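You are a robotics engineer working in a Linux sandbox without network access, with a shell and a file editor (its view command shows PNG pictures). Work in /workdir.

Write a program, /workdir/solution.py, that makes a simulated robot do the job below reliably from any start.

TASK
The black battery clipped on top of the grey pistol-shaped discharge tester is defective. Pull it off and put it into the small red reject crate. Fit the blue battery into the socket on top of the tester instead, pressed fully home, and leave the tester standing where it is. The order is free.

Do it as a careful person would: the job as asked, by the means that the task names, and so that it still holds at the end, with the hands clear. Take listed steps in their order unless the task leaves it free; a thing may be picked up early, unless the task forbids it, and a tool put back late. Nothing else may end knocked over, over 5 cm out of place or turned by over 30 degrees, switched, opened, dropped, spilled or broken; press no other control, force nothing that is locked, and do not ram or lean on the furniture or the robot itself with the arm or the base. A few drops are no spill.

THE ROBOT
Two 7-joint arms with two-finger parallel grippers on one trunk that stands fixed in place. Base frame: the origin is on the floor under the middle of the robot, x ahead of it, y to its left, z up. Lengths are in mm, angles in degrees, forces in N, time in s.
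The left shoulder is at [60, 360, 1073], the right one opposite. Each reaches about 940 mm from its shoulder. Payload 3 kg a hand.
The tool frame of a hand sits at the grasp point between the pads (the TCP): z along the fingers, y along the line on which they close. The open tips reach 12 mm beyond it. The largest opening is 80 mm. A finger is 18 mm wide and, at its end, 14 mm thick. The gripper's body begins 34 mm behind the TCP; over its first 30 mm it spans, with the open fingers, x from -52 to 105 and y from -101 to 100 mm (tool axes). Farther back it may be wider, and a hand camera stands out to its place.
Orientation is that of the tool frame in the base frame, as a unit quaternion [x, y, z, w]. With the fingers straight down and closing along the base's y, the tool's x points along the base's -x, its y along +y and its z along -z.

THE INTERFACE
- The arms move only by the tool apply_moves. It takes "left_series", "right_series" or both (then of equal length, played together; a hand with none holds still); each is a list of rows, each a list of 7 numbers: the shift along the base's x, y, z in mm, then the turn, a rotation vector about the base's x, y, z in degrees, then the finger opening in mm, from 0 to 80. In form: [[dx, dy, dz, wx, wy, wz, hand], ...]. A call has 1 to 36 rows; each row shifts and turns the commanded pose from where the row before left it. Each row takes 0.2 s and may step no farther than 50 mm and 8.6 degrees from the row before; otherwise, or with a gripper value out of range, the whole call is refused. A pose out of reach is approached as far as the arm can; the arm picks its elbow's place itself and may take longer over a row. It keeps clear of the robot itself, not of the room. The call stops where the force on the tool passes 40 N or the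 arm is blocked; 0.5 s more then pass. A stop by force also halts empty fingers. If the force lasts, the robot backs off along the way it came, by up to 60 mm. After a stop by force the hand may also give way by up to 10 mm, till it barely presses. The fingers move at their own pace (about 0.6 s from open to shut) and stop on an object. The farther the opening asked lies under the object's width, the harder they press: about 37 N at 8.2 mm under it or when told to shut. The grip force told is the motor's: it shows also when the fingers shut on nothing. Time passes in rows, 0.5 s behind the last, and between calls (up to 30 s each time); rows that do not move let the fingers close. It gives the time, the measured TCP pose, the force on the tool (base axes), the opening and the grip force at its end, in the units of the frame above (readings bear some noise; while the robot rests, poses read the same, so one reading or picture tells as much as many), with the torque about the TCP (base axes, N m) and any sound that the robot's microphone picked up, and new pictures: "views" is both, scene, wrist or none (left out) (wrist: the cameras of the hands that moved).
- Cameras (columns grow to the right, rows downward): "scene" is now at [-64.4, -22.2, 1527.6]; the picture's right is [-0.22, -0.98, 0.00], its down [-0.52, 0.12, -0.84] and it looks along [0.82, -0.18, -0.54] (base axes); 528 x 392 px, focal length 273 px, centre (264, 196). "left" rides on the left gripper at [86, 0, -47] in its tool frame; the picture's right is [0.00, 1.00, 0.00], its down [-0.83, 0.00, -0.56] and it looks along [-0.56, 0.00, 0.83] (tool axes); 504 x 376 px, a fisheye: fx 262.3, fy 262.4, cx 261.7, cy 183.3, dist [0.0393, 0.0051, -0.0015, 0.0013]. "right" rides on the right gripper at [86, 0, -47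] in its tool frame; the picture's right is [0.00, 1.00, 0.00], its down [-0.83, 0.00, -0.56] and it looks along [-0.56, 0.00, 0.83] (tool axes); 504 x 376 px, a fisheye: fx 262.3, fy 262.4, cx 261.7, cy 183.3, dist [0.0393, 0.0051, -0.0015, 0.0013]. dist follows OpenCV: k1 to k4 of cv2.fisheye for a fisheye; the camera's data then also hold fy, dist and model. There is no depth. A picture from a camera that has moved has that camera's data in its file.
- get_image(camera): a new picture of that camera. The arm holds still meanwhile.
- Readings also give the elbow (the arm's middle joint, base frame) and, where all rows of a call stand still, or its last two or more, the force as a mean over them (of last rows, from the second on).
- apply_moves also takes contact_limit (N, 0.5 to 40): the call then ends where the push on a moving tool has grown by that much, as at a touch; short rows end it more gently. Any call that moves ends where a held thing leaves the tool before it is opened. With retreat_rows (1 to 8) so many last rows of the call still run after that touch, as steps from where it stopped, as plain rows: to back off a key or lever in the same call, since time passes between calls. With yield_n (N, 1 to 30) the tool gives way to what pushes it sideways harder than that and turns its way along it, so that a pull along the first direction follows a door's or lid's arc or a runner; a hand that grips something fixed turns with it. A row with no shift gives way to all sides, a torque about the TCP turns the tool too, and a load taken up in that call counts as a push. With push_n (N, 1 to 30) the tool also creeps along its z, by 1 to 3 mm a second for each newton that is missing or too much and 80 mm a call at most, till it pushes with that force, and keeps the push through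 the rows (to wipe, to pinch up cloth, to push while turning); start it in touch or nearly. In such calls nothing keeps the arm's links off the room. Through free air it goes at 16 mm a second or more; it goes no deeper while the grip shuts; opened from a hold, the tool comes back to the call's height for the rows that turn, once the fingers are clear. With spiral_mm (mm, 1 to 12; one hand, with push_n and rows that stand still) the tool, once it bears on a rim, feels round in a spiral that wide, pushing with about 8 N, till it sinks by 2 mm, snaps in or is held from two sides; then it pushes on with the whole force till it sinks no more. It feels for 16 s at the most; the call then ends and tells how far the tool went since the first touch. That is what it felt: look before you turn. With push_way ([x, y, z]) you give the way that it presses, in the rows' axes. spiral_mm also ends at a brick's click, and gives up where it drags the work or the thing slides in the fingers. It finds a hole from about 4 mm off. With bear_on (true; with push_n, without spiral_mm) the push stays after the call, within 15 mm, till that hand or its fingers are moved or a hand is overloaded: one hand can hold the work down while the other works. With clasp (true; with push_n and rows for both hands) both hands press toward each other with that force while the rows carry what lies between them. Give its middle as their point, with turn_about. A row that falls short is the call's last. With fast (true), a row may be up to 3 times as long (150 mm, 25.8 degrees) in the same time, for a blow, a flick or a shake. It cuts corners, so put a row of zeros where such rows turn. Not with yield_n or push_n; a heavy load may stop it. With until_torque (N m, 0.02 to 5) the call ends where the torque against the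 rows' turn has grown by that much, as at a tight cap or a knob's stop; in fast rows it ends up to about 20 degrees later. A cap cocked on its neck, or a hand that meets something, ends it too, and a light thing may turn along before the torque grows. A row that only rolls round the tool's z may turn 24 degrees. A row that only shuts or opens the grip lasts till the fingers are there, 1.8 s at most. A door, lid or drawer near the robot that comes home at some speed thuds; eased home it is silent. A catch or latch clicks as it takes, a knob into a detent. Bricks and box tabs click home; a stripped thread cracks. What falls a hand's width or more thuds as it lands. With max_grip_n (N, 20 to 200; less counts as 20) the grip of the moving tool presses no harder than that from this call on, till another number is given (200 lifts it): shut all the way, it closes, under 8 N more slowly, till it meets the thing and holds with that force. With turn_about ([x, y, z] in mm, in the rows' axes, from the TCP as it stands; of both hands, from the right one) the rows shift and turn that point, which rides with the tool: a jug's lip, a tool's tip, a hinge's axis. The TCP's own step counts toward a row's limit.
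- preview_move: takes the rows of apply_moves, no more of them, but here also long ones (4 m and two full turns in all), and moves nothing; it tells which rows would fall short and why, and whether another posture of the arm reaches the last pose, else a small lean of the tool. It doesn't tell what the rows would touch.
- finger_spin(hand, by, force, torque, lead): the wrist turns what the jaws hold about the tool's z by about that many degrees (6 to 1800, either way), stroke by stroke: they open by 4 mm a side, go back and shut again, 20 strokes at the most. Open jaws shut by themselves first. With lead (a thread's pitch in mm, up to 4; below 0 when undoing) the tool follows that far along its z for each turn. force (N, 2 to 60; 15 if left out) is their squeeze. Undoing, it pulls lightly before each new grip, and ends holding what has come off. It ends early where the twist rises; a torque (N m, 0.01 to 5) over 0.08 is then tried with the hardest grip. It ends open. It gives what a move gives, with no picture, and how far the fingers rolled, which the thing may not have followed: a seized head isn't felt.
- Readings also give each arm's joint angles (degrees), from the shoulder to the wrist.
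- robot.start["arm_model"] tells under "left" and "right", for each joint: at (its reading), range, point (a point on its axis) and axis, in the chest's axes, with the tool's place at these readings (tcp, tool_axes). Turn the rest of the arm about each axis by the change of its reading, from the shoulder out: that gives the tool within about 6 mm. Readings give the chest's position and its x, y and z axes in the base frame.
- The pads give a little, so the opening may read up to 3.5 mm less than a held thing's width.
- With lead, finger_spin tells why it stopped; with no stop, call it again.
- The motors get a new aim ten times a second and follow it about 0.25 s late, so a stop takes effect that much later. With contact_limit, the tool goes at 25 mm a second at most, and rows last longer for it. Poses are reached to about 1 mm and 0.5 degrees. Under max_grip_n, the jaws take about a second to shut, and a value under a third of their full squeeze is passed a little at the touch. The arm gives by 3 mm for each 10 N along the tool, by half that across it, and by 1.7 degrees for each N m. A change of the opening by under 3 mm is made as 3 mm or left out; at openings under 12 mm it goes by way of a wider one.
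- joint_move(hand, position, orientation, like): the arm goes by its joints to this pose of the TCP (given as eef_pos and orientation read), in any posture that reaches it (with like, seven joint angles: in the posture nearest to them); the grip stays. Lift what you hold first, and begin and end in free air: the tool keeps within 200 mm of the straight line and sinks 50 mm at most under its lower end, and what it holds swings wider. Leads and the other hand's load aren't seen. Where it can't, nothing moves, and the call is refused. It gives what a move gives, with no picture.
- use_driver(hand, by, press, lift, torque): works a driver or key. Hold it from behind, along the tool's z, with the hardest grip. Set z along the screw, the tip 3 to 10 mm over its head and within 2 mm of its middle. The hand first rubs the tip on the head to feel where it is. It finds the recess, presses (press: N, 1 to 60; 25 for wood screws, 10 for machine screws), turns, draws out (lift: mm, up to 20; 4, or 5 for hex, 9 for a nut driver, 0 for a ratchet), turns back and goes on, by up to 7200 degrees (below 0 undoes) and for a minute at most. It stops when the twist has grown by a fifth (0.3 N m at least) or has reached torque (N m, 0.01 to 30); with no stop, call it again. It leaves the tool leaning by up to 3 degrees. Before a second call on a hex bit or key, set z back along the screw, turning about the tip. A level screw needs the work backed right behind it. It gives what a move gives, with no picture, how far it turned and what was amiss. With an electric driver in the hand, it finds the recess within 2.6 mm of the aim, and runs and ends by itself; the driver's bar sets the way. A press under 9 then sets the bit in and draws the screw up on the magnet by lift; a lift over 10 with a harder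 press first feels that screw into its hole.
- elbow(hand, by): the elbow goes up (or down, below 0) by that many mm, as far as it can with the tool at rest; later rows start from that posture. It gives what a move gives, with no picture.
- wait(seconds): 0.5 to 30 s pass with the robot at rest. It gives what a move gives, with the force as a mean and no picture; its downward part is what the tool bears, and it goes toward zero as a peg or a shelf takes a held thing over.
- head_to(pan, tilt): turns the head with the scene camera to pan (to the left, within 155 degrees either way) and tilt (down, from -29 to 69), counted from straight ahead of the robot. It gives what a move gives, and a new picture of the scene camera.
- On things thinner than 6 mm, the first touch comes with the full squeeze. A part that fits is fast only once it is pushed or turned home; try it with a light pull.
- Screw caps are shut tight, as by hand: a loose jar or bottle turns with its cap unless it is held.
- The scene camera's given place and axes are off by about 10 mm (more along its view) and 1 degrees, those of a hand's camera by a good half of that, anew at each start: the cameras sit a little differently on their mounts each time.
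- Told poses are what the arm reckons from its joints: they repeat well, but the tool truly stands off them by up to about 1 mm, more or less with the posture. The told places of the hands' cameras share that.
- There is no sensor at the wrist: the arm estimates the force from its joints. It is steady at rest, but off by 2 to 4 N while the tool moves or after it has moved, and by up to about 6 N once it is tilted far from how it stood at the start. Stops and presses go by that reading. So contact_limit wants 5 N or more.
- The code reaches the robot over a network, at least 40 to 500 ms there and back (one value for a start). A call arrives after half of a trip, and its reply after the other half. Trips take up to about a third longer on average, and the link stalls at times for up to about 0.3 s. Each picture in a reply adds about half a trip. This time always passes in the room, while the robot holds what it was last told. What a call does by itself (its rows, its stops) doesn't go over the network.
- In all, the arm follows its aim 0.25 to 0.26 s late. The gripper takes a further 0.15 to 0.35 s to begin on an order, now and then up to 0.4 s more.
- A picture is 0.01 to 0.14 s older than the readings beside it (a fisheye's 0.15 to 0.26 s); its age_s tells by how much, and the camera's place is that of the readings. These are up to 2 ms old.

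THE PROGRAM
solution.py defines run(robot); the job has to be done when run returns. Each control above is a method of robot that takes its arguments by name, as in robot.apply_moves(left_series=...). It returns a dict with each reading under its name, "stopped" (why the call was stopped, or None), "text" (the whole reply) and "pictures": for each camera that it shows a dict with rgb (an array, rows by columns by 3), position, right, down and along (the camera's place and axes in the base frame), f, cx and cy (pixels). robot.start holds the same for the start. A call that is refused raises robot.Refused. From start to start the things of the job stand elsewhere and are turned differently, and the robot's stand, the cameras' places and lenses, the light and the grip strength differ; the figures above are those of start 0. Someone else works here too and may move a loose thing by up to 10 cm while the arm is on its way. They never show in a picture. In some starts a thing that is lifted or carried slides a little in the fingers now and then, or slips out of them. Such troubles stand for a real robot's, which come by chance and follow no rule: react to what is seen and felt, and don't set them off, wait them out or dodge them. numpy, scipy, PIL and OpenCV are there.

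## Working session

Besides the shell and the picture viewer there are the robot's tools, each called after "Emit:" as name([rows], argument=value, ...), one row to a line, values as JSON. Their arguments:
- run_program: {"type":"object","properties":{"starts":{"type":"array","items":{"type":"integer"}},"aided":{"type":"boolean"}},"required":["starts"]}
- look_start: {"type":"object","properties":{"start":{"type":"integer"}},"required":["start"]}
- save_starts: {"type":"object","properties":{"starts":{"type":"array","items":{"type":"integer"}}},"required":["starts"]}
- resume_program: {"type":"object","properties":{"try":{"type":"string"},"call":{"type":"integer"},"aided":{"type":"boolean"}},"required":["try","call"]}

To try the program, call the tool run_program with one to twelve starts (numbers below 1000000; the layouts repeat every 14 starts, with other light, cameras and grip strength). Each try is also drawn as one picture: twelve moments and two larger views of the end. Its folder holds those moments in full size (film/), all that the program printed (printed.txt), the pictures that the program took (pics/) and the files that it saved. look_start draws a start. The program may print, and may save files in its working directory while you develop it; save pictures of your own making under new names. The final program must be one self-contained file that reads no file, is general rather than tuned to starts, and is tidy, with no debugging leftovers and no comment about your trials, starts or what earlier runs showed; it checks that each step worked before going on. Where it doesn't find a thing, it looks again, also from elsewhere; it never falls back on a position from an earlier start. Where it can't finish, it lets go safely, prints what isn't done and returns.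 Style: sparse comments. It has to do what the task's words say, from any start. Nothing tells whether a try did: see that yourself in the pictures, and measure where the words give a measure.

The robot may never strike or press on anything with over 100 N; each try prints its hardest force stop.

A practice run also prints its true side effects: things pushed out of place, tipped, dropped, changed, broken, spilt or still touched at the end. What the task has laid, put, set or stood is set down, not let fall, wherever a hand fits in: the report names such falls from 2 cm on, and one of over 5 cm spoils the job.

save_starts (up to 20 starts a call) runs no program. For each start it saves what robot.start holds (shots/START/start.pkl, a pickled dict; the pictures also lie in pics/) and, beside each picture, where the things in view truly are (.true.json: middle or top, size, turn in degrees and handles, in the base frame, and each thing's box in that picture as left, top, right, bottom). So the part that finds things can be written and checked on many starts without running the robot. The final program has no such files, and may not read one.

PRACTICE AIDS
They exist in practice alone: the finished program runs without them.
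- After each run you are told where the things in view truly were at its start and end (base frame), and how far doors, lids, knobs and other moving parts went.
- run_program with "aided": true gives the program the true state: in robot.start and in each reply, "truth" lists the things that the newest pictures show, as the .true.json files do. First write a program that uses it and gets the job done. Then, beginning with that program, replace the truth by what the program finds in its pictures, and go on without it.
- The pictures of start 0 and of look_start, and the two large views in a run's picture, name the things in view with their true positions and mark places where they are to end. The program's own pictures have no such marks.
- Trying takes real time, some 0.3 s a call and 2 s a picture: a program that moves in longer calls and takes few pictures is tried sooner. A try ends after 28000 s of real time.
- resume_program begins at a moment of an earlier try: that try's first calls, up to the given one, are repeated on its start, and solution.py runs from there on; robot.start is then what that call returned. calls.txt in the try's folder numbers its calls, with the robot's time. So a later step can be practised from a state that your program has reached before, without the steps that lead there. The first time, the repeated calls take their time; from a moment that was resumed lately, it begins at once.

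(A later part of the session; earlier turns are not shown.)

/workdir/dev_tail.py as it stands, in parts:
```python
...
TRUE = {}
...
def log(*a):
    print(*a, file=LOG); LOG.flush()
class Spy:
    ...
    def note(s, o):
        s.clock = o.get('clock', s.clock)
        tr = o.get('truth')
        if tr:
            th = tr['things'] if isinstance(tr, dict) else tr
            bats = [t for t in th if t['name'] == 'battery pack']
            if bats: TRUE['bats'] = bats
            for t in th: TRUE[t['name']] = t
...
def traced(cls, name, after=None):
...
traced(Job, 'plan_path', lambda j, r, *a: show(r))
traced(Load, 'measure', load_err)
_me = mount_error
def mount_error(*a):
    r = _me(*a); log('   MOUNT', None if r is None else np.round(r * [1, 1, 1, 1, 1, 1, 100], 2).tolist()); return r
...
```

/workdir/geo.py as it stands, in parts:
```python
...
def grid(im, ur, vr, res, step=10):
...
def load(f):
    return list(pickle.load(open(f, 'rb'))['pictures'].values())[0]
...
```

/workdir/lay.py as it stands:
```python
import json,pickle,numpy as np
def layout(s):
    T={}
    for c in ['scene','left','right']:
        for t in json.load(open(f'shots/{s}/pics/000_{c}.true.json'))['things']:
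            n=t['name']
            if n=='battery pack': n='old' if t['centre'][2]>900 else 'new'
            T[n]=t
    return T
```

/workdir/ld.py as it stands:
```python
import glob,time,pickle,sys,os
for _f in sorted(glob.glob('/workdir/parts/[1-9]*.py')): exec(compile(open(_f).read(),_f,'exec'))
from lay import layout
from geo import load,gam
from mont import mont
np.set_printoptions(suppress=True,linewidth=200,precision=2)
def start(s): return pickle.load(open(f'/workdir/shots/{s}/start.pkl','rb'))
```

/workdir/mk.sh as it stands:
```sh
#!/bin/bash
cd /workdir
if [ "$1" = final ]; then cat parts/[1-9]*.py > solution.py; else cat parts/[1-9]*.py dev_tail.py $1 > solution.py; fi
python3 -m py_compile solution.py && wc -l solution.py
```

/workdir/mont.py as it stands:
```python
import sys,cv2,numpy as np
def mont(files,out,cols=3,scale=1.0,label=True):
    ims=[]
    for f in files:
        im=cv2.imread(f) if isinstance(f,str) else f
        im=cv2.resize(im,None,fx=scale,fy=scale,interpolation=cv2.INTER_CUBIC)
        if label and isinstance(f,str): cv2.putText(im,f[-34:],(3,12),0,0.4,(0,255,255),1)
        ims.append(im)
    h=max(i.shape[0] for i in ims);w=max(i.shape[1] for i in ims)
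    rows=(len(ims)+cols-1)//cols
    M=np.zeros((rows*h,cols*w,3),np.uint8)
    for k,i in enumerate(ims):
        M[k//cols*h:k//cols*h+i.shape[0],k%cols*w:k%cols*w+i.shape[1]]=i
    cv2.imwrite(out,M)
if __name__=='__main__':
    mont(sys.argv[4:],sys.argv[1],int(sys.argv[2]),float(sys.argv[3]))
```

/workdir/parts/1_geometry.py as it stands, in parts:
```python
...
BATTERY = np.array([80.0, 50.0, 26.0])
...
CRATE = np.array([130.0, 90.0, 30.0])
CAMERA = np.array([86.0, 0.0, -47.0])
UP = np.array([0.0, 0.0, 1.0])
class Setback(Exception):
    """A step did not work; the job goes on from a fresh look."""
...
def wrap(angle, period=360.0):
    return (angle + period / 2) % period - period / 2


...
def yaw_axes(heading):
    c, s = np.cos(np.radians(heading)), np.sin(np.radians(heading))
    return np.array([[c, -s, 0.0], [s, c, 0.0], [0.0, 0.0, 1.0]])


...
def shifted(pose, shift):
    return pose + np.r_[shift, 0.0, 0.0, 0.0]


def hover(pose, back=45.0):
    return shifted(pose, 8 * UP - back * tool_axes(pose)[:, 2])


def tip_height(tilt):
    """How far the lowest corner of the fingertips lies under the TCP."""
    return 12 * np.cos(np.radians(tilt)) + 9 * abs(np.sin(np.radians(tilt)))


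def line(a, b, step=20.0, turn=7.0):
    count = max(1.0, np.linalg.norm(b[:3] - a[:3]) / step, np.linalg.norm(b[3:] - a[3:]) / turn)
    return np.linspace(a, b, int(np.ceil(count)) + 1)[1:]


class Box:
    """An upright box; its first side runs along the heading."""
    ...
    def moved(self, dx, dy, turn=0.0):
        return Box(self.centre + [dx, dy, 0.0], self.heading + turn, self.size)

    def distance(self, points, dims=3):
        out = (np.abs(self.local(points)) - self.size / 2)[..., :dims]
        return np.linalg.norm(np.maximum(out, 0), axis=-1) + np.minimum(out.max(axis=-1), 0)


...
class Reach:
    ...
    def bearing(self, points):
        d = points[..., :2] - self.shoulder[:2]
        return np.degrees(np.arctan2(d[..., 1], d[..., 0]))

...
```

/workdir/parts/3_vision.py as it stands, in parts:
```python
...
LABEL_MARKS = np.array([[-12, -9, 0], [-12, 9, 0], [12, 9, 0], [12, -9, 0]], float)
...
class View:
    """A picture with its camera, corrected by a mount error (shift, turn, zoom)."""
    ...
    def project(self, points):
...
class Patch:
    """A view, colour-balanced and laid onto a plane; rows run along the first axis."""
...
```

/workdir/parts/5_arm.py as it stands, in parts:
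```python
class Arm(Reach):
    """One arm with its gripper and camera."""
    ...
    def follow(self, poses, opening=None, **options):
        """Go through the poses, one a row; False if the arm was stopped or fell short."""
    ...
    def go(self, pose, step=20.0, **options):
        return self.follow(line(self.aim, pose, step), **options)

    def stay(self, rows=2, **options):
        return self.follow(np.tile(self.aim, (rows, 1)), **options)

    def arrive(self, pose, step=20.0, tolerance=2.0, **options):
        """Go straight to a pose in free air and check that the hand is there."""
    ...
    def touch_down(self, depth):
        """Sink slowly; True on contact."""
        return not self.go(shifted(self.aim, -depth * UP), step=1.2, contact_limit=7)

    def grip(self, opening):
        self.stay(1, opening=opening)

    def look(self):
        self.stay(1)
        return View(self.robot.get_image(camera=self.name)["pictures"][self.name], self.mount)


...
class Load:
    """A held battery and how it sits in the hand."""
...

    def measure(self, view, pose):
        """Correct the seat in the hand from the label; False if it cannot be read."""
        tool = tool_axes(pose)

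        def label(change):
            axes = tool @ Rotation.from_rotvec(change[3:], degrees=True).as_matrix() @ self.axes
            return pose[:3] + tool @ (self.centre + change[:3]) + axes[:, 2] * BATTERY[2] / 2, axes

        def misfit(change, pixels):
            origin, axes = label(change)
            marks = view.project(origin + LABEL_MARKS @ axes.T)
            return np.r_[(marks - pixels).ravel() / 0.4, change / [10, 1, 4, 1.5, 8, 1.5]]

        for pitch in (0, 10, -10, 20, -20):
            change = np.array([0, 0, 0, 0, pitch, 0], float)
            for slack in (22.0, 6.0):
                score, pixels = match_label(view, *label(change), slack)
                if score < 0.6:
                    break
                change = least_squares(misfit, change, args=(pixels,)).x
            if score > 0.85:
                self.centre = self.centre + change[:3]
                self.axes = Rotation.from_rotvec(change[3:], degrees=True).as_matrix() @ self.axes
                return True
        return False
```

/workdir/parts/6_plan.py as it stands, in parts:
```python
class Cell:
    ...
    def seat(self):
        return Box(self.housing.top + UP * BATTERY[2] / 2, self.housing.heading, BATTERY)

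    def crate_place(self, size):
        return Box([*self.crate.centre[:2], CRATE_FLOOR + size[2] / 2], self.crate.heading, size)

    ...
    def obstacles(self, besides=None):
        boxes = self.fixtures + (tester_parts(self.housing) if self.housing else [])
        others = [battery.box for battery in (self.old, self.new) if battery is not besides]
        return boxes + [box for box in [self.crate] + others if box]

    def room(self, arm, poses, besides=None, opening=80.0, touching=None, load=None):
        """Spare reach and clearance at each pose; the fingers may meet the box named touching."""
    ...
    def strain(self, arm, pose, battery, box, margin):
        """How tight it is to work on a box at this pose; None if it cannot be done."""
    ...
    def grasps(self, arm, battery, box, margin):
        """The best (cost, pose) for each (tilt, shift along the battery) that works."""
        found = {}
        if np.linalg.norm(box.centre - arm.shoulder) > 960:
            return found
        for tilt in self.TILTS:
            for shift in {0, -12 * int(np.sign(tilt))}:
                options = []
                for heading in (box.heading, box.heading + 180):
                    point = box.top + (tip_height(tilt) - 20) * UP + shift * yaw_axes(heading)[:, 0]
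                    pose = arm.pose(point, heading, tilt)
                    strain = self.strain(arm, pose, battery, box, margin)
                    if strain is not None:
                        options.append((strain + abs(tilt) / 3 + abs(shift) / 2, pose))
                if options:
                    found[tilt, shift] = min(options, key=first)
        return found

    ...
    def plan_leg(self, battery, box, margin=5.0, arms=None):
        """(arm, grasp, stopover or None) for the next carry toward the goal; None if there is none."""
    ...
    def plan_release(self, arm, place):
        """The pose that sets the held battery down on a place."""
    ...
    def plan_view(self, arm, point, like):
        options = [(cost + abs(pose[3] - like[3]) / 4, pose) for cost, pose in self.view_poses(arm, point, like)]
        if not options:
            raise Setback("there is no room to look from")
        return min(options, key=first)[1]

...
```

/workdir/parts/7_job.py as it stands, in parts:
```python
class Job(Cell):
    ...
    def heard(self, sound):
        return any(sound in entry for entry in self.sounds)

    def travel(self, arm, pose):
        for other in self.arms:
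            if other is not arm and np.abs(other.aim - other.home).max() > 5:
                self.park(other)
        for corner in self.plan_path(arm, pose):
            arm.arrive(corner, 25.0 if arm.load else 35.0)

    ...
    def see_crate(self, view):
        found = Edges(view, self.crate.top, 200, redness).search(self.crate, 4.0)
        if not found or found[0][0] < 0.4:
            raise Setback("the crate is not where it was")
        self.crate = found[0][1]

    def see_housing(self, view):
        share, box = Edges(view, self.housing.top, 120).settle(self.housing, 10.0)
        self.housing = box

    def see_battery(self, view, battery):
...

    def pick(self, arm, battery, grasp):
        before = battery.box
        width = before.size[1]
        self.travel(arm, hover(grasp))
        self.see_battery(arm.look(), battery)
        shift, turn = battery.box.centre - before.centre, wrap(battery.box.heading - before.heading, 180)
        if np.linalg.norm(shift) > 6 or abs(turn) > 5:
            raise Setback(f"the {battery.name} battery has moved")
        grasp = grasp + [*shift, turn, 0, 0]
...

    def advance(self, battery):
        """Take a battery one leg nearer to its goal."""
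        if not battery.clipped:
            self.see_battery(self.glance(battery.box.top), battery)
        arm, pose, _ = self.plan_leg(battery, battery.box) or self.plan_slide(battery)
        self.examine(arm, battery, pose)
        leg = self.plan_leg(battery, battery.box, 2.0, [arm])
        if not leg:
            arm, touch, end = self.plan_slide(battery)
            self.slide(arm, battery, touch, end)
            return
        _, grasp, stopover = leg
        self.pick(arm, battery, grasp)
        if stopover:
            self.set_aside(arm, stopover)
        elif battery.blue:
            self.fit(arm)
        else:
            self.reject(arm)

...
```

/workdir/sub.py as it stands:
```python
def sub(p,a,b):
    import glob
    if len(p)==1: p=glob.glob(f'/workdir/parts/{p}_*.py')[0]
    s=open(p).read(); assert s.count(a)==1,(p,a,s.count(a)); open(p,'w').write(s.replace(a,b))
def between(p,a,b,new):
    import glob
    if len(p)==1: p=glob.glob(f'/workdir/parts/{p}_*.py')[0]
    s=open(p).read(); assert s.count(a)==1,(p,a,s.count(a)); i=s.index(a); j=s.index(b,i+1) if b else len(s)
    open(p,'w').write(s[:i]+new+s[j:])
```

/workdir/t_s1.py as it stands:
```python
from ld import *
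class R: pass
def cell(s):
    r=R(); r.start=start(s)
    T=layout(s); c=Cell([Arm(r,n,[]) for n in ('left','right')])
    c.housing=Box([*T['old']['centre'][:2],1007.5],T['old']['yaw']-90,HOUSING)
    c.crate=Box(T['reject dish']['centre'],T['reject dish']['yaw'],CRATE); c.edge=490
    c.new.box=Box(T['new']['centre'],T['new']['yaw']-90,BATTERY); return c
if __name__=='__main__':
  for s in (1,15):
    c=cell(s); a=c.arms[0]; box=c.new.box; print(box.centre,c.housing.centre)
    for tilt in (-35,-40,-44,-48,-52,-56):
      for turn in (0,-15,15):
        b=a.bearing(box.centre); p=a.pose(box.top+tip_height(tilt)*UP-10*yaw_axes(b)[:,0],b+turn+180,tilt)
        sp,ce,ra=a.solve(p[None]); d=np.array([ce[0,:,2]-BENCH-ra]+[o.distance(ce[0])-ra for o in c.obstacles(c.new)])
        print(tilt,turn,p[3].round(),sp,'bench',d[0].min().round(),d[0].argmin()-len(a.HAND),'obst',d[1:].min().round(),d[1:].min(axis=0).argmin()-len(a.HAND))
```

```bash
cd /workdir && cat > t_cr.py <<'E'
from ld import *
from geo import grid
ims=[]
for f in sorted(glob.glob('runs/011_start[79]/p*.pkl')):
    d=pickle.load(open(f,'rb'))
    if d['stack'][-1]=='reject' and d['at'][d['cam']][2]>950:
        t=d['truth']['reject dish']; v=View(d['pic'],d['mounts'][d['cam']])
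        P=Patch(v,[*t['centre'][:2],830],yaw_axes(t['yaw']),(80,60),0.25)
        ims.append(grid(P.rgb.clip(0,255).astype(np.uint8),(-60,60),(-80,80),.25)[...,::-1].copy())
p=load('runs/006_start0/a2.pkl')['rgb'][40:200,400:504]; ims.append(cv2.resize(p,None,fx=4,fy=4,interpolation=cv2.INTER_CUBIC)[...,::-1].copy())
mont(ims,'tmp/m.png',3)
E
python3 t_cr.py; grep -hE "MOUNT|ERR" runs/011_start{0,9}/log.txt | cut -c1-150
```

```text
 see_crate Box([853.5 250.2 815. ] 10.2) ERR [-3.8 -7.2  0. ] -0.8 0.5s
  see_battery black Box([ 640.  -193.6 1063. ] 355.7) ERR [ 0.4 -5.5  0. ] -0.3 tilt 0 0.2s
  see_battery black Box([ 645.8 -189.7 1063. ] 355.7) ERR [ 5.9 -1.2  0. ] -0.3 tilt 0 0.2s
  see_battery black Box([ 643.1 -181.7 1063. ] 355.6) ERR [2.6 6.6 0. ] -0.4 tilt 0 0.2s
   MOUNT [5.11, -0.67, 3.24, -0.07, 0.29, -0.04, 0.16]
  see_battery black Box([ 640.8 -187.6 1063. ] -4.0) ERR [0.8 0.5 0. ] -0.0 tilt 0 0.2s
  see_battery black Box([ 641.6 -187.6 1063. ] 355.9) ERR [1.5 0.5 0. ] -0.1 tilt 0 0.2s
  see_crate Box([857.8 258.9 815. ] 11.7) ERR [1.9 0.5 0. ] 0.7 0.5s
  measure False [0.8 0.  1.8] level 20.1 Box([843.8 256.3 862. ] 11.5) ERR [2.  0.9 0. ] 0.5 tilt 1 0.3s
 see_crate Box([629.9 377.1 815. ] -4.9) ERR [3.6 3.4 0. ] -0.9 0.4s
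  see_battery black Box([ 673.3 -151.4 1063. ] 322.5) ERR [3.6 2.3 0. ] 0.5 tilt 0 0.2s
  see_battery black Box([ 665.9 -153.5 1063. ] 322.5) ERR [-0.9 -3.9  0. ] 0.5 tilt 0 0.2s
  see_battery black Box([ 666.4 -148.8 1063. ] 322.4) ERR [-3.4  0.2  0. ] 0.4 tilt 0 0.2s
   MOUNT [-2.09, -1.86, -2.86, 0.04, -0.23, 0.06, -0.03]
  see_battery black Box([ 669.  -151.8 1063. ] 322.3) ERR [ 0.5 -0.6  0. ] 0.3 tilt 0 0.2s
  see_battery black Box([ 669.2 -151.5 1063. ] 322.3) ERR [ 0.5 -0.3  0. ] 0.3 tilt 0 0.2s
  see_crate Box([626.7 373.2 815. ] -4.4) ERR [ 0.8 -0.7  0. ] -0.4 0.4s
  measure True [-0.4  0.5 -0. ] level 9.6 Box([620.7 374.2 864.7] -4.6) ERR [ 1.7  0.4 -0.3] -0.6 tilt 0 0.1s
```

View /workdir/tmp/m.png

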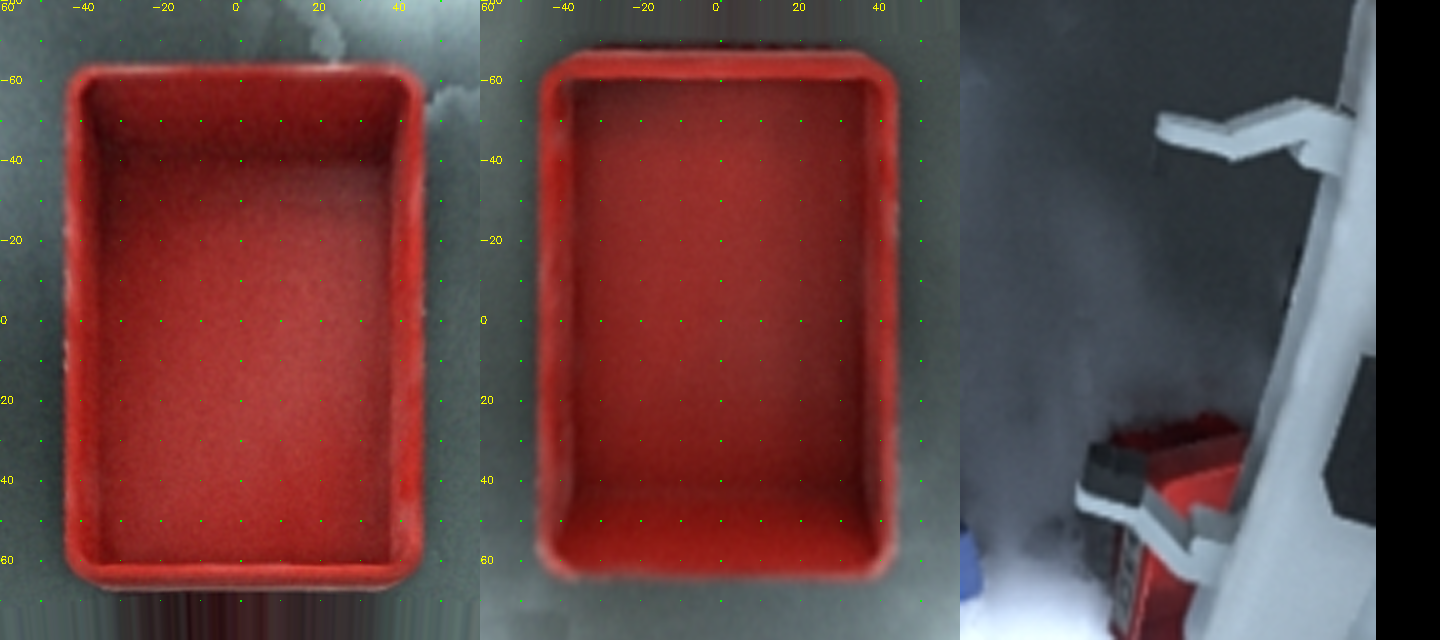

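```bash
cd /workdir && cat > x1.py <<'E'

def run(robot):
    global JOB
    spy = Spy(robot); s=dict(robot.start); s.setdefault('arm_model',{h:{'point':[0,[60,k*360,0]]} for h,k in (('left',1),('right',-1))}); spy.start=s
    a=Arm(spy,'left',[]); a.opening=0
    base=a.at.copy(); base[5]=0
    def z(d): p=base.copy(); p[2]=830-d+tip_height(10); return p
    for d in (6,10,12,14,16,17,18):
        a.go(z(d),2); a.grip(54); g=a.gap; a.go(z(d-8),3)
        o=robot.get_image(camera='scene'); spy.note(o); c=TRUE['reject dish']; 
        a.go(z(d),2); a.grip(80); g2=a.gap; a.grip(0)
        print(d,g,c['centre'],c['tilt'],'blocked',g2,a.at[2]-z(d)[2])
E
./mk.sh x1.py
```

```text
1140 solution.py
```

Emit:
resume_program(try="011_start7", call=37, aided=true)

```text
start 7: the program ran to its end; ended at 171 s after 49 calls; force stops 0; side effects: gun pack is still touched; picture: runs/012_start7/film.png
truly, at the start (base frame, mm): contact discharge gun middle [695.0, 47.0, 925.0], turned -104.0 degrees; battery pack middle [740.0, 36.0, 1063.0], turned -104.0 degrees; reject dish middle [831.0, 351.0, 815.0], turned 166.0 degrees; battery pack middle [579.0, -122.0, 813.0], turned -175.0 degrees
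truly, at the end (base frame, mm): contact discharge gun middle [695.0, 48.0, 925.0], turned -104.0 degrees; battery pack middle [832.0, 351.0, 817.0], turned -104.0 degrees; reject dish middle [832.0, 351.0, 815.0], turned 166.0 degrees; battery pack middle [579.0, -122.0, 813.0], turned -175.0 degrees; contact discharge gun trigger middle [732.0, 39.0, 936.0], slid to -0.0 (shut 0.0, open 6.0); discharge gun voltage dial middle [821.0, 3.0, 986.0], turned to 0.0 degrees (shut 0.0, open 180.0)
truly, parts that move: contact discharge gun trigger slides from 0 (shut) to 6 (open) mm: -0 at the start, -0 to -0 on the way, -0 at the end; discharge gun voltage dial turns from 0 (shut) to 180 (open) degrees: 0 at the start, 0 to 0 on the way, 0 at the end
6 53.5 [831.0, 351.0, 823.0] 0 blocked 58.0 -0.1805266351487944
10 53.5 [831.0, 351.0, 818.0] 0 blocked 58.0 3.9194733648511146
12 53.5 [830.0, 351.0, 817.0] 0 blocked 58.0 6.019473364851137
14 53.5 [830.0, 351.0, 815.0] 0 blocked 58.0 6.819473364851206
16 53.2 [831.0, 351.0, 817.0] 0 blocked 58.0 1.7194733648511829
17 53.4 [831.0, 351.0, 820.0] 0 blocked 58.0 2.0194733648511374
18 53.4 [831.0, 351.0, 820.0] 0 blocked 58.0 2.719473364851183
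```

```bash
cd /workdir && cat > x1.py <<'E'

def run(robot):
    global JOB
    spy = Spy(robot); s=dict(robot.start); s.setdefault('arm_model',{h:{'point':[0,[60,k*360,0]]} for h,k in (('left',1),('right',-1))}); spy.start=s
    a=Arm(spy,'left',[]); a.opening=0
    base=a.at.copy(); base[5]=0
    def z(d): p=base.copy(); p[2]=830-d+tip_height(10); return p
    for gs in ([51.7],[51.7],[51],[52.3],[53],[55,51.7],[55,51],[55.5,52.3]):
        a.go(z(15),2); o=[]
        for g in gs: a.grip(g); o.append(a.gap)
        a.go(z(5),3)
        spy.note(robot.get_image(camera='scene')); c=TRUE['reject dish']; b=[t['centre'] for t in TRUE['bats']]
        a.go(z(15),2); a.grip(0)
        print(gs,o,c['centre'],b[0],a.gap)
E
./mk.sh x1.py
```

```text
1142 solution.py
```

Emit:
resume_program(try="011_start7", call=37, aided=true)

```text
start 7: the program ran to its end; ended at 141 s after 51 calls; force stops 0; side effects: gun pack is still touched; picture: runs/013_start7/film.png
truly, at the start (base frame, mm): contact discharge gun middle [695.0, 47.0, 925.0], turned -104.0 degrees; battery pack middle [740.0, 36.0, 1063.0], turned -104.0 degrees; reject dish middle [831.0, 351.0, 815.0], turned 166.0 degrees; battery pack middle [579.0, -122.0, 813.0], turned -175.0 degrees
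truly, at the end (base frame, mm): contact discharge gun middle [695.0, 48.0, 925.0], turned -104.0 degrees; battery pack middle [831.0, 351.0, 817.0], turned -104.0 degrees; reject dish middle [832.0, 350.0, 815.0], turned 166.0 degrees; battery pack middle [579.0, -122.0, 813.0], turned -175.0 degrees; contact discharge gun trigger middle [732.0, 39.0, 936.0], slid to -0.0 (shut 0.0, open 6.0); discharge gun voltage dial middle [821.0, 3.0, 986.0], turned to 0.0 degrees (shut 0.0, open 180.0)
truly, parts that move: contact discharge gun trigger slides from 0 (shut) to 6 (open) mm: -0 at the start, -0 to -0 on the way, -0 at the end; discharge gun voltage dial turns from 0 (shut) to 180 (open) degrees: 0 at the start, 0 to 0 on the way, 0 at the end
[51.7] [49.9] [831.0, 351.0, 815.0] [831.0, 351.0, 817.0] 49.6
[51.7] [50.2] [831.0, 351.0, 815.0] [831.0, 351.0, 817.0] 49.6
[51] [49.9] [831.0, 351.0, 815.0] [831.0, 351.0, 826.0] 49.6
[52.3] [51.1] [831.0, 351.0, 815.0] [831.0, 351.0, 817.0] 49.6
[53] [51.1] [832.0, 351.0, 815.0] [831.0, 351.0, 817.0] 49.6
[55, 51.7] [53.7, 49.9] [832.0, 351.0, 815.0] [831.0, 350.0, 817.0] 49.6
[55, 51] [53.7, 49.9] [832.0, 350.0, 815.0] [831.0, 351.0, 817.0] 49.6
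[55.5, 52.3] [54.0, 49.9] [832.0, 350.0, 815.0] [831.0, 351.0, 817.0] 49.6
```

```bash
cd /workdir && grep -v image runs/013_start7/log.txt | sed 's/\[ *8.*F/F/' | cut -c6-70 | paste - - - | head -20
```

```text
 #1 t71.7 l n11 F [-0.6  0.7 -0.7] g 49.9 	 #2 t73.4 l n1 F [-0.6  0.3  0.5] g 49.9 	 #3 t75.0 l n4 F [ 0.7 -0.6 -0.3] g 49.9 
 #4 t77.3 l n5 F [-0.1 -0.5  1.3] g 49.9 	 #5 t78.8 l n1 F [-0.7 -0.4  0.1] g 49.6 	 #6 t79.9 l n1 F [0.1 1.4 0.7] g 49.6 
 #7 t81.5 l n1 F [-0.2  2.4  1.3] g 50.2 	 #8 t83.2 l n4 F [ 0.6  1.  -1.3] g 50.2 	 #9 t85.5 l n5 F [ 0.8 -0.2  0.8] g 50.2 
 #10 t87.4 l n1 F [1.3 1.1 1.7] g 49.6 	 #11 t88.5 l n1 F [ 1.7  0.1 -1.1] g 49.6 	 #12 t90.0 l n1 F [ 1.2  0.5 -0.4] g 49.9 
 #13 t91.6 l n4 F [ 1.4  0.3 -2.9] g 49.9 	 #14 t93.9 l n5 F [-0.8  0.9  0.9] g 49.9 	 #15 t95.6 l n1 F [0.2 1.2 1.6] g 49.6 
 #16 t96.7 l n1 F [-0.2 -0.2  3.6] g 49.6 	 #17 t98.2 l n1 F [1.  0.3 0.9] g 51.1 	 #18 t99.8 l n4 F [ 1.   1.6 -1. ] g 51.1 
 #19 t102.2 l n5 F [-0.1  0.6  0.4] g 51.1 	 #20 t104.1 l n1 F [0.2 0.3 1.1] g 49.6 	 #21 t105.2 l n1 F [-1.2 -0.1  5.1] g 49.6 
 #22 t106.7 l n1 F [ 0.8 -0.4  1.5] g 51.1 	 #23 t108.3 l n4 F [0.4 1.1 0.3] g 51.1 	 #24 t110.6 l n5 F [ 0.9 -0.1 -0.1] g 51.1 
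 #25 t112.5 l n1 F [0.8 0.6 1. ] g 49.6 	 #26 t113.7 l n1 F [0.9 0.2 1.7] g 49.6 	 #27 t115.5 l n1 F [ 0.9 -0.7  0.5] g 53.7 
 #28 t116.7 l n1 F [ 0.8 -0.4  0.6] g 49.9 	 #29 t118.4 l n4 F [ 0.   2.  -0.7] g 49.9 	 #30 t120.7 l n5 F [0.2 0.  1.6] g 49.9 
 #31 t121.9 l n1 F [0.7 1.1 0.5] g 49.6 	 #32 t122.9 l n1 F [0.5 0.3 0.8] g 49.6 	 #33 t124.7 l n1 F [ 0.8 -1.4  1.3] g 53.7 
 #34 t126.0 l n1 F [ 0.9 -0.9  1.5] g 49.9 	 #35 t127.6 l n4 F [ 0.8  0.7 -1.3] g 49.9 	 #36 t130.0 l n5 F [-0.9  0.8  2. ] g 49.9 
 #37 t131.5 l n1 F [-0.4  0.   2.2] g 49.6 	 #38 t132.6 l n1 F [0.1 1.2 0.5] g 49.6 	 #39 t134.0 l n1 F [-0.3  0.3  0.4] g 54.0 
 #40 t135.3 l n1 F [-0.3  0.7  0.2] g 49.9 	 #41 t136.9 l n4 F [ 0.6 -0.2  0.6] g 52.9 	 #42 t139.3 l n5 F [ 0.  -0.3  2.1] g 52.9 
 #43 t141.1 l n1 F [ 1. -1.  1.] g 49.6 		
```

```bash
cd /workdir && python3 - <<'E'
from sub import *
between('5','\n    def measure',None,'')
sub('5','''    def look(self):''','''    def loosen(self):
        """Open by a hair, as far as the gripper's play allows; False if it keeps its hold."""
        held = self.gap
        asked = held + 3.2
        for _ in range(5):
            self.grip(asked)
            if 0.4 < self.gap - held < 2.8:
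                return True
            asked += 0.5 if self.gap - held < 1 else -0.5
            self.grip(0)
        return False

    def look(self):''')
sub('6','(tip_height(tilt) - 20)','(tip_height(tilt) - GRIP_DEPTH)')
sub('1','CAMERA = ','GRIP_DEPTH = 16.0\nCAMERA = ')
sub('3','''def mount_error''','''def label_in_space(view, box, pixels):
    """The battery at the height that its label's size tells, and its lean."""
    def misfit(change):
        axes = Rotation.from_rotvec(change[3:], degrees=True).as_matrix() @ box.axes
        return np.r_[(view.project(box.top + change[:3] + LABEL_MARKS @ axes.T) - pixels).ravel(), change[3:] / 100]

    change = least_squares(misfit, np.zeros(6)).x
    return Box(box.centre + change[:3], box.heading + change[5], BATTERY), np.hypot(*change[3:5])


def mount_error''')
between('7','    def pick(','    def advance','''    def close_on(self, arm, battery):
        arm.grip(0)
        if abs(arm.gap - battery.box.size[1]) > 6:
            raise Setback(f"the fingers missed the {battery.name} battery")

    def pry(self, arm, battery):
        """Lever the battery out of its clip over one fingertip, so that the tester stays put."""
        if not arm.touch_down(20):
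            raise Setback("the fingers missed the tester")
        self.sounds.clear()
        self.close_on(arm, battery)
        level = arm.aim
        for roll in range(1, 13):
            if self.heard("pop"):
                break
            arm.follow(np.linspace(arm.aim, level + [0, 0, 0, 0, 0, roll], 3)[1:])
        battery.clipped = not self.heard("pop")
        arm.go(shifted(level, UP))
        arm.grip(BATTERY[1] + 8)
        if battery.clipped:
            raise Setback("the black battery did not come out of its clip")

    def pick(self, arm, battery, grasp):
        before = battery.box
        self.travel(arm, hover(grasp))
        self.see_battery(arm.look(), battery)
        shift, turn = battery.box.centre - before.centre, wrap(battery.box.heading - before.heading, 180)
        if np.linalg.norm(shift) > 6 or abs(turn) > 5:
            raise Setback(f"the {battery.name} battery has moved")
        grasp = grasp + [*shift, turn, 0, 0]
        arm.grip(before.size[1] + (8 if battery.clipped else 16))
        arm.arrive(grasp, 10.0)
        if battery.clipped:
            self.pry(arm, battery)
            arm.arrive(grasp, 5.0)
        self.close_on(arm, battery)
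        arm.load, battery.box = Load(battery, arm.at, before.size[1]), None
        arm.go(shifted(grasp, 8 * UP), 3.0)
        arm.arrive(hover(grasp, 25), 8.0)

    def let_go(self, arm, place):
        battery = arm.load.battery
        arm.load, battery.box = None, place
        arm.grip(place.size[1] + 16)
        arm.go(hover(arm.aim), 10.0)
        arm.grip(80)
        view = arm.look()
        self.see_battery(view, battery)
        return view

    def set_aside(self, arm, place):
        pose = self.plan_release(arm, place)
        self.travel(arm, hover(pose, 25))
        arm.arrive(shifted(pose, 12 * UP), 8.0)
        arm.touch_down(24)
        self.let_go(arm, place)

    def reject(self, arm):
        size = arm.load.size
        self.travel(arm, self.plan_view(arm, self.crate.top, self.plan_release(arm, self.crate_place(size))))
        self.see_crate(arm.look())
        pose = self.plan_release(arm, self.crate_place(size))
        self.travel(arm, hover(pose, 45))
        arm.arrive(shifted(pose, 34 * UP), 8.0, 0.7)
        arm.touch_down(42)
        depth = self.crate.top[2] - arm.at[2] + tip_height(pose[4])
        if depth > 2:
            arm.go(shifted(arm.aim, 0.7 * UP))
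            arm.loosen()
        arm.go(shifted(arm.aim, (depth + 2) * UP), 3.0)
        self.let_go(arm, self.crate_place(size))
        self.old.done = True

    def fit(self, arm):
        self.travel(arm, self.plan_view(arm, self.housing.top, self.plan_release(arm, self.seat())))
        self.see_housing(arm.look())
        pose = self.plan_release(arm, self.seat())
        self.travel(arm, hover(pose, 20))
        arm.arrive(shifted(pose, 10 * UP), 5.0, 0.7)
        arm.touch_down(22)
        self.sounds.clear()
        for _ in range(3):
            arm.stay(6, push_n=30, push_way=[0, 0, -1])
            if self.heard("snap"):
                break
        arm.go(arm.at)
        self.see_housing(self.let_go(arm, self.seat()))
        self.new.done = self.heard("snap")

''')
sub('dev_tail.py',"traced(Load, 'measure', load_err)\n","""_rl = read_label
def read_label(view, *a):
    box, px = _rl(view, *a)
    if box:
        b, lean = label_in_space(view, box, px); log('      free', b.centre - box.centre, round(lean, 1))
    return box, px
""")
E
./mk.sh; cat > t_s2.py <<'E'
from t_s1 import *
c=cell(1); box=c.new.box; arm=c.arms[0]
b=arm.bearing(box.centre); pose=arm.pose(box.top+tip_height(-46)*UP-15*yaw_axes(b)[:,0],b+180,-46)
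print(c.strain(arm,pose,c.new,box,3.),c.room(arm,np.array([pose,hover(pose,20),hover(pose)]),c.new,72))
for length,turn in itertools.product((90,130,170),(0,-15,-30,-60)):
    shift=-length*yaw_axes(b+turn)[:,0]; way=line(pose,shifted(pose,shift)); sp,cl=c.room(arm,way,c.new,0.)
    space=np.min([o.distance(np.linspace(box.centre,box.centre+shift,9),2) for o in c.obstacles(c.new)],axis=0)
    print(length,turn,sp.min().round(),cl.min().round(),space[[0,-1]].round(),space.min().round(),bool(c.plan_leg(c.new,box.moved(*shift[:2]),16.)))
E
python3 t_s2.py
```

```text
1138 solution.py
None (array([  16.7, -100. , -100. ]), array([26.92, 35.67, 35.8 ]))
90 0 -100.0 30.0 [106. 119.] 104.0 False
90 -15 -100.0 25.0 [106. 140.] 106.0 False
90 -30 -100.0 26.0 [106. 158.] 106.0 False
90 -60 -100.0 27.0 [106. 183.] 106.0 False
130 0 -100.0 30.0 [106. 131.] 104.0 True
130 -15 -100.0 24.0 [106. 162.] 106.0 True
130 -30 -100.0 25.0 [106. 188.] 106.0 False
130 -60 -100.0 25.0 [106. 220.] 106.0 False
170 0 -100.0 30.0 [106. 144.] 104.0 True
170 -15 -100.0 24.0 [106. 161.] 106.0 True
170 -30 -100.0 25.0 [106. 165.] 106.0 True
170 -60 -100.0 25.0 [106. 212.] 106.0 False
```

Emit:
run_program(starts=[7,0,10], aided=true)

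```text
start 7: the program ran to its end; ended at 183 s after 100 calls; force stops 0; side effects: none; picture: runs/014_start7/film.png
truly, at the start (base frame, mm): contact discharge gun middle [695.0, 47.0, 925.0], turned -104.0 degrees; battery pack middle [740.0, 36.0, 1063.0], turned -104.0 degrees; reject dish middle [831.0, 351.0, 815.0], turned 166.0 degrees; battery pack middle [579.0, -122.0, 813.0], turned -175.0 degrees
truly, at the end (base frame, mm): contact discharge gun middle [696.0, 49.0, 925.0], turned -104.0 degrees; battery pack middle [833.0, 350.0, 817.0], turned -104.0 degrees; reject dish middle [831.0, 351.0, 815.0], turned 166.0 degrees; battery pack middle [732.0, 43.0, 1063.0], turned -108.0 degrees; discharge gun voltage dial middle [822.0, 4.0, 986.0], turned to 0.0 degrees (shut 0.0, open 180.0); contact discharge gun trigger middle [733.0, 40.0, 936.0], slid to -0.0 (shut 0.0, open 6.0)
truly, parts that move: discharge gun voltage dial turns from 0 (shut) to 180 (open) degrees: 0 at the start, 0 to 0 on the way, 0 at the end; discharge gun power switch turns from 0 (shut) to 48 (open) degrees: -0 at the start, -0 to -0 on the way, -0 at the end; contact discharge gun trigger slides from 0 (shut) to 6 (open) mm: -0 at the start, -0 to -0 on the way, -0 at the end
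CRASH ^^^^^^^
  File "solution.py", line 536, in follow
    raise Setback(f"the {self.load.battery.name} battery slipped out of the fingers")
<run_path>.Setback: the blue battery slipped out of the fingers

END True False

start 0: the program ran to its end; ended at 176 s after 96 calls; force stops 0; side effects: none; picture: runs/014_start0/film.png
truly, at the start (base frame, mm): contact discharge gun middle [686.0, -192.0, 925.0], turned 86.0 degrees; battery pack middle [640.0, -188.0, 1063.0], turned 86.0 degrees; reject dish middle [856.0, 258.0, 815.0], turned 11.0 degrees; battery pack middle [867.0, 66.0, 813.0], turned 26.0 degrees; discharge gun power switch middle [550.0, -202.0, 981.0], turned to -0.0 degrees (shut 0.0, open 48.0); discharge gun voltage dial middle [555.0, -167.0, 986.0], turned to 0.0 degrees (shut 0.0, open 180.0)
truly, at the end (base frame, mm): contact discharge gun middle [687.0, -189.0, 925.0], turned 86.0 degrees; battery pack middle [855.0, 257.0, 817.0], turned 101.0 degrees; reject dish middle [857.0, 257.0, 815.0], turned 11.0 degrees; battery pack middle [637.0, -186.0, 1063.0], turned 85.0 degrees; discharge gun voltage dial middle [555.0, -165.0, 986.0], turned to 0.0 degrees (shut 0.0, open 180.0); discharge gun power switch middle [551.0, -199.0, 981.0], turned to -0.0 degrees (shut 0.0, open 48.0)
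truly, parts that move: discharge gun power switch turns from 0 (shut) to 48 (open) degrees: -0 at the start, -0 to -0 on the way, -0 at the end; discharge gun voltage dial turns from 0 (shut) to 180 (open) degrees: 0 at the start, 0 to 0 on the way, 0 at the end; contact discharge gun trigger slides from 0 (shut) to 6 (open) mm: -0 at the start, -0 to -0 on the way, -0 at the end
CRASH           ~^^^^^^^^^^^^^^^
  File "solution.py", line 896, in see_battery
    raise Setback(f"the {battery.name} battery is not where it was")
<run_path>.Setback: the blue battery is not where it was

END True False

start 10: the program ran to its end; ended at 45 s after 20 calls; force stops 0; side effects: none; picture: runs/014_start10/film.png
truly, at the start (base frame, mm): contact discharge gun middle [868.0, -101.0, 925.0], turned 37.0 degrees; battery pack middle [840.0, -64.0, 1063.0], turned 37.0 degrees; reject dish middle [601.0, 385.0, 815.0], turned 135.0 degrees; battery pack middle [694.0, 185.0, 813.0], turned 160.0 degrees
truly, at the end (base frame, mm): contact discharge gun middle [868.0, -101.0, 925.0], turned 37.0 degrees; battery pack middle [840.0, -64.0, 1063.0], turned 37.0 degrees; reject dish middle [601.0, 385.0, 815.0], turned 135.0 degrees; battery pack middle [694.0, 185.0, 813.0], turned 160.0 degrees; discharge gun voltage dial middle [799.0, 14.0, 986.0], turned to 0.0 degrees (shut 0.0, open 180.0); discharge gun power switch middle [770.0, -6.0, 981.0], turned to -0.0 degrees (shut 0.0, open 48.0)
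truly, parts that move: discharge gun power switch turns from 0 (shut) to 48 (open) degrees: -0 at the start, -0 to -0 on the way, -0 at the end; discharge gun voltage dial turns from 0 (shut) to 180 (open) degrees: 0 at the start, 0 to 0 on the way, 0 at the end; contact discharge gun trigger slides from 0 (shut) to 6 (open) mm: -0 at the start, -0 to -0 on the way, -0 at the end
CRASH          ~^^^^^^^^^^^^^^^
  File "solution.py", line 896, in see_battery
    raise Setback(f"the {battery.name} battery is not where it was")
<run_path>.Setback: the black battery is not where it was

END False False
```

```bash
cd /workdir && sed -n '/^ fit/,/SETBACK/p' runs/014_start7/log.txt | cut -c1-200; sed -n '/^ slide/,/^advance/p;/^ fit/,/SETBACK/p' runs/014_start0/log.txt | cut -c1-260; grep -hE "free|MOUNT" runs/014_start*/log.txt | tr -s ' ' | paste - - - -; sed -n '1,/SETBACK/p' runs/014_start10/log.txt | grep -v '#' | cut -c1-150
cat > last.py <<'E'
import sys,glob,pickle,cv2
from mont import mont
ims=[]
for a in sys.argv[1:]:
    r,*ks=a.split(':'); fs=sorted(glob.glob(f'runs/*{r}/p[0-9]*.pkl'))
    for k in ks or ['-1']:
        f=fs[int(k)] if k[0]=='-' else [x for x in fs if x.endswith(f'p{int(k):03d}.pkl')][0]
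        im=pickle.load(open(f,'rb'))['pic']['rgb'][...,::-1].copy(); cv2.putText(im,f[5:-4],(3,12),0,0.45,(0,255,255),1); ims.append(im)
mont(ims,'tmp/m.png',min(3,len(ims)))
E
python3 last.py 014_start7 014_start0:-2:-1 014_start10:-3:-2:-1
```

```text
 fit left
  plan_path ([ 612. -143. 1107.  -85.    8.    0.] [ 726.   39. 1224.  -13.   15.    0.]) 0.8s
      #67 t133.1 l n11 [ 612.  -143.3 1105.2] F [-1.2 -0.3 -1.6] g 49.6 
      #68 t136.1 l n11 [ 726.5   38.1 1222.1] F [-0.4  0.2 -0.9] g 49.6 
      #69 t137.2 l n1 [ 726.1   38.  1222.6] F [-0.3  0.7  0.9] g 49.6 
      #70 image left
  see_housing Box([ 737.4   38.5 1007.5] 166.5) ERR [3.8 1.  0. ] -0.5 0.0s
  plan_path ([ 734.   39. 1100.  -13.   10.    0.]) 0.4s
      #71 t139.9 l n5 [ 733.6   38.4 1099. ] F [-0.8  0.4 -0.7] g 49.6 
      #72 t141.5 l n4 [ 737.    37.5 1080.8] F [-0.9  0.6 -2.4] g 49.6 
      #73 t142.6 l n1 [ 738.3   38.6 1082.3] F [-1.1 -0.6 -2.6] g 49.6 
      #74 t143.6 l n1 [ 737.6   38.3 1082.2] F [-1.   0.4 -2.2] g 49.6 
      #75 t146.8 l n19 [ 736.7   38.7 1072.2] F [ 1.1  0.1 -0.4] g 49.6 contact_limit=7 stopped in row 12 (left hand): the force on the tool changed by as muc
      #76 t148.8 l n6 [ 736.8   38.5 1072. ] F [-1.3  3.7 28.5] g 49.6 push_n=30 
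      #77 t150.8 l n6 [ 736.9   38.5 1071.8] F [-1.9  2.9 27.7] g 49.6 push_n=30 
      #78 t152.8 l n6 [ 736.9   38.5 1071.7] F [-2.8  3.6 28.2] g 49.6 push_n=30 
      #79 t153.8 l n1 [ 736.9   38.5 1071.7] F [-2.2  3.4 27.9] g 49.6 
  let_go left Box([ 737.4   38.5 1063. ] 166.5)
      #80 t156.2 l n1 [ 737.9   38.5 1071.3] F [ 0.1 -0.6 -1.2] g 65.7 
      #81 t158.2 l n6 [ 728.4   40.6 1104.5] F [0.2 2.4 0.2] g 65.7 
      #82 t159.6 l n1 [ 728.5   40.3 1104.6] F [0.9 0.2 0.1] g 79.6 
      #83 t160.7 l n1 [ 728.5   40.2 1104.6] F [0.8 0.2 0.1] g 79.6 
      #84 image left
      free [ 0.4 -0.1 -0.3] 0.1
   see_battery blue Box([ 737.7   38.6 1063. ] 166.8) ERR [1.1 0.7 0. ] -0.2 tilt 0 0.3s
  see_housing Box([ 742.3   38.7 1007.5] 167.1) ERR [-1.  -0.4  0. ] 0.1 0.0s
advance blue
 glance [ 738.   39. 1076.]
  plan_path ([ 716.   49. 1201.  -25.   15.    0.]) 0.0s
      #85 t163.0 l n3 [ 715.9   49.  1181.7] F [-0.5  0.9  0.3] g 79.6 
      #86 t164.0 l n1 [ 716.2   49.  1200. ] F [-0.8  0.8  0.3] g 79.6 
      #87 t165.1 l n1 [ 716.1   48.9 1200. ] F [-0.9  0.7  0.6] g 79.6 
      #88 image left
      free [ 0.8 -0.4 -1.2] 0.2
 see_battery blue Box([ 737.2   38.6 1063. ] 166.7) ERR [1.6 0.8 0. ] -0.3 tilt 0 0.2s
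 examine left blue [ 737.   39. 1073.  -13.   10.    0.]
  plan_path ([ 724.   42. 1202.  -13.   10.    0.]) 0.0s
      #89 t167.3 l n2 [ 724.4   40.9 1201.2] F [-0.5  1.   0.7] g 79.6 
      #90 t168.4 l n1 [ 724.3   41.4 1201.4] F [0.3 0.2 0.2] g 79.6 
      #91 image left
      free [ 0.8 -0.2 -1.2] 0.3
  see_battery blue Box([ 737.5   38.3 1063. ] 166.8) ERR [1.3 1.1 0. ] -0.2 tilt 0 0.3s
 pick left blue [ 737.   38. 1073.  -13.   10.    0.]
  plan_path ([ 730.   40. 1126.  -13.   10.    0.]) 0.0s
      #92 t170.8 l n3 [ 729.9   39.6 1125.8] F [ 1.4 -0.2  0.3] g 79.6 
      #93 t171.8 l n1 [ 730.    39.9 1125.3] F [ 0.8  0.4 -0.3] g 79.6 
      #94 image left
      free [ 0.6 -0.1 -0.5] 0.1
  see_battery blue Box([ 737.5   38.7 1063. ] 166.8) ERR [1.4 0.6 0. ] -0.2 tilt 0 0.2s
      #95 t173.9 l n1 [ 730.    39.8 1125.2] F [ 0.4  0.6 -0.3] g 65.7 
      #96 t175.9 l n6 [ 737.5   38.4 1073.4] F [-0.6 -1.3  1.6] g 65.7 
      #97 t177.9 l n1 [ 737.4   38.3 1073.4] F [-1.7  0.8  3. ] g 49.6 
      #98 t179.3 l n3 [ 738.3   38.5 1081. ] F [ 0.  -0.1 -2.2] g 49.6 
      #99 t181.0 l n4 [ 733.    39.5 1106. ] F [ 1.9  1.7 -0.4] g 49.6 
 fit left
  plan_path ([ 729.   42. 1224.  -13.   15.    0.]) 0.5s
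      #100 t183.3 l n5 [ 730.1   41.4 1207.3] F [ 1.3 -0.2  0. ] g 0.0 stopped in row 5 (left hand): the held thing left the tool; the comman
SETBACK the blue battery slipped out of the fingers ['advance', 'fit']
 fit left
  plan_path ([ 623.  -41. 1144.  -51.   18.    0.] [ 597. -185. 1218.   -4.   25.    0.]) 0.9s
      #80 t149.9 l n16 [ 623.   -40.2 1144.2] F [ 0.7  1.1 -0.7] g 49.6 
      #81 t152.2 l n7 [ 598.  -184.7 1218.2] F [-0.8  0.6 -2.7] g 49.6 
      #82 t153.1 l n1 [ 597.7 -184.8 1219.3] F [-1.1  1.5 -2. ] g 49.6 
      #83 image left
  see_housing Box([ 639.2 -184.4 1007.5] -4.1) ERR [-1.5  1.3  0. ] -0.1 0.0s
  plan_path ([ 618. -183. 1101.   -4.   25.    0.]) 0.5s
      #84 t155.8 l n5 [ 618.2 -183.3 1102.8] F [-0.3  1.  -2.1] g 49.6 
      #85 t157.4 l n4 [ 626.4 -183.4 1086.1] F [-0.7  2.5 -2.1] g 49.6 
      #86 t158.4 l n1 [ 626.9 -183.4 1085.1] F [-0.8  2.7 -2.1] g 49.6 
      #87 t161.8 l n19 [ 626.7 -183.7 1075. ] F [-0.3  1.8  0.4] g 49.6 contact_limit=7 stopped in row 13 (left hand): the force on the tool changed by as muc
      #88 t163.8 l n6 [ 626.6 -183.8 1074.9] F [ 0.6  4.3 27. ] g 49.6 push_n=30 
      #89 t165.8 l n6 [ 626.6 -183.8 1074.9] F [ 0.6  4.4 28.5] g 49.6 push_n=30 
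      #90 t167.8 l n6 [ 626.6 -183.9 1074.9] F [ 0.5  4.4 28.4] g 49.6 push_n=30 
      #91 t168.8 l n1 [ 626.6 -183.9 1074.9] F [ 0.3  4.5 28.4] g 49.6 
  let_go left Box([ 639.2 -184.4 1063. ] -4.1)
      #92 t170.9 l n1 [ 626.6 -184.2 1074.9] F [-0.4  0.9 -0.4] g 65.6 
      #93 t173.0 l n6 [ 607.2 -182.  1103.8] F [-1.3  0.4 -0.5] g 65.6 
      #94 t174.5 l n1 [ 606.9 -182.3 1103.8] F [-1.4  0.5 -0.6] g 79.6 
      #95 t175.5 l n1 [ 606.9 -182.3 1103.8] F [-1.5  0.4 -0.4] g 79.6 
      #96 image left
SETBACK the blue battery is not where it was ['advance', 'fit', 'let_go', 'see_battery']
 free [ 0.7 0.1 -0.9] 0.5	 free [-3. 0.3 3.3] 0.2	 free [0.1 0.6 3.6] 1.1	 free [ 0.2 -0.3 4.1] 1.5
 MOUNT [4.74, -0.06, 3.18, 0.12, 0.3, 0.12, 0.11]	 free [-0.9 0.1 1. ] 0.4	 free [-1.3 0.2 0.8] 0.5	 free [-0.6 -0.1 0.4] 0.5
 free [ 0.1 -0. -0.2] 0.2	 free [ 0.2 -0.1 -0.3] 0.1	 free [-0.1 0.3 0.1] 0.2	 free [ 1.3 0.3 -0.9] 1.0
 free [-0.7 0.9 0.7] 0.6	 free [ 0.8 -0. -4.5] 1.6	 free [-0.6 -0.1 0.2] 0.6	 MOUNT [2.24, -3.28, -2.55, -0.17, -0.04, 0.37, -0.06]
 free [ 1. -1.3 -0.9] 0.9	 free [-3.4 1.2 4. ] 0.1	 free [-2.6 0.6 4.1] 0.5	 free [0.4 0.3 4.3] 1.0
 free [ 0.1 -0.4 4.4] 1.0	 MOUNT [-0.73, -1.77, 3.85, 0.09, -0.06, -0.03, 0.07]	 free [ 0.1 -0. -0.2] 0.4	 free [-0.1 0. 0.1] 0.3
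 free [ 0.3 -0.1 -0.3] 0.3	 free [ 1.7 0.9 -4.6] 0.3	 free [ 0. -0.3 -1.1] 1.3	 free [ 0. -0.3 -0.2] 0.2
 free [ 0.4 -0.1 -0.3] 0.1	 free [ 0.8 -0.4 -1.2] 0.2	 free [ 0.8 -0.2 -1.2] 0.3	 free [ 0.6 -0.1 -0.5] 0.1
survey
 glance [ 812.  -42. 1063.]
  park left
   plan_path ([ 380.  420. 1303.    0.    0.    0.]) 0.0s
  plan_path ([ 764.  -63. 1159.   23.   15.    0.]) 0.0s
      free [ 1.3  0.3 -0.9] 1.0
 see_crate Box([606.2 385.4 815. ] -44.6) ERR [3.4 3.9 0. ] 0.4 0.5s
advance black
 examine left black [ 828.  -53. 1075.  -53.   35.    0.]
  park right
   plan_path ([ 380. -420. 1303.    0.    0.    0.]) 0.0s
  plan_path ([ 796.  -10. 1185.  -53.   35.    0.]) 0.0s
      free [-0.7  0.9  0.7] 0.6
  see_battery black Box([ 843.1  -72.3 1063. ] 307.6) ERR [ 8.4 -2.6  0. ] 0.6 tilt 0 0.2s
  plan_path ([ 669.   35. 1176. -123.    0.    0.] [ 765.  -55. 1175. -193.  -35.    0.]) 0.7s
      free [ 0.8 -0.  -4.5] 1.6
  see_battery black Box([ 838.7  -63.1 1063. ] 307.1) ERR [-1.5 -0.5  0. ] 0.1 tilt 0 0.2s
  plan_path ([ 652.   -1. 1151.  -93.   -0.    0.] [ 762.  -83. 1149.    7.   35.    0.]) 0.8s
      free [-0.6 -0.1  0.2] 0.6
  see_battery black Box([ 849.8  -66.6 1063. ] 307.0) ERR [8.  6.3 0. ] 0.0 tilt 0 0.3s
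   MOUNT [2.24, -3.28, -2.55, -0.17, -0.04, 0.37, -0.06]
      free [ 1.  -1.3 -0.9] 0.9
  see_battery black Box([ 841.1  -65.9 1063. ] 307.4) ERR [ 2.2 -0.3  0. ] 0.4 tilt 0 0.2s
 pick left black [ 834.  -56. 1075.  -53.   35.    0.]
  plan_path ([ 818.  -36. 1120.  -53.   35.    0.]) 0.0s
SETBACK the black battery is not where it was ['advance', 'pick', 'see_battery']
```

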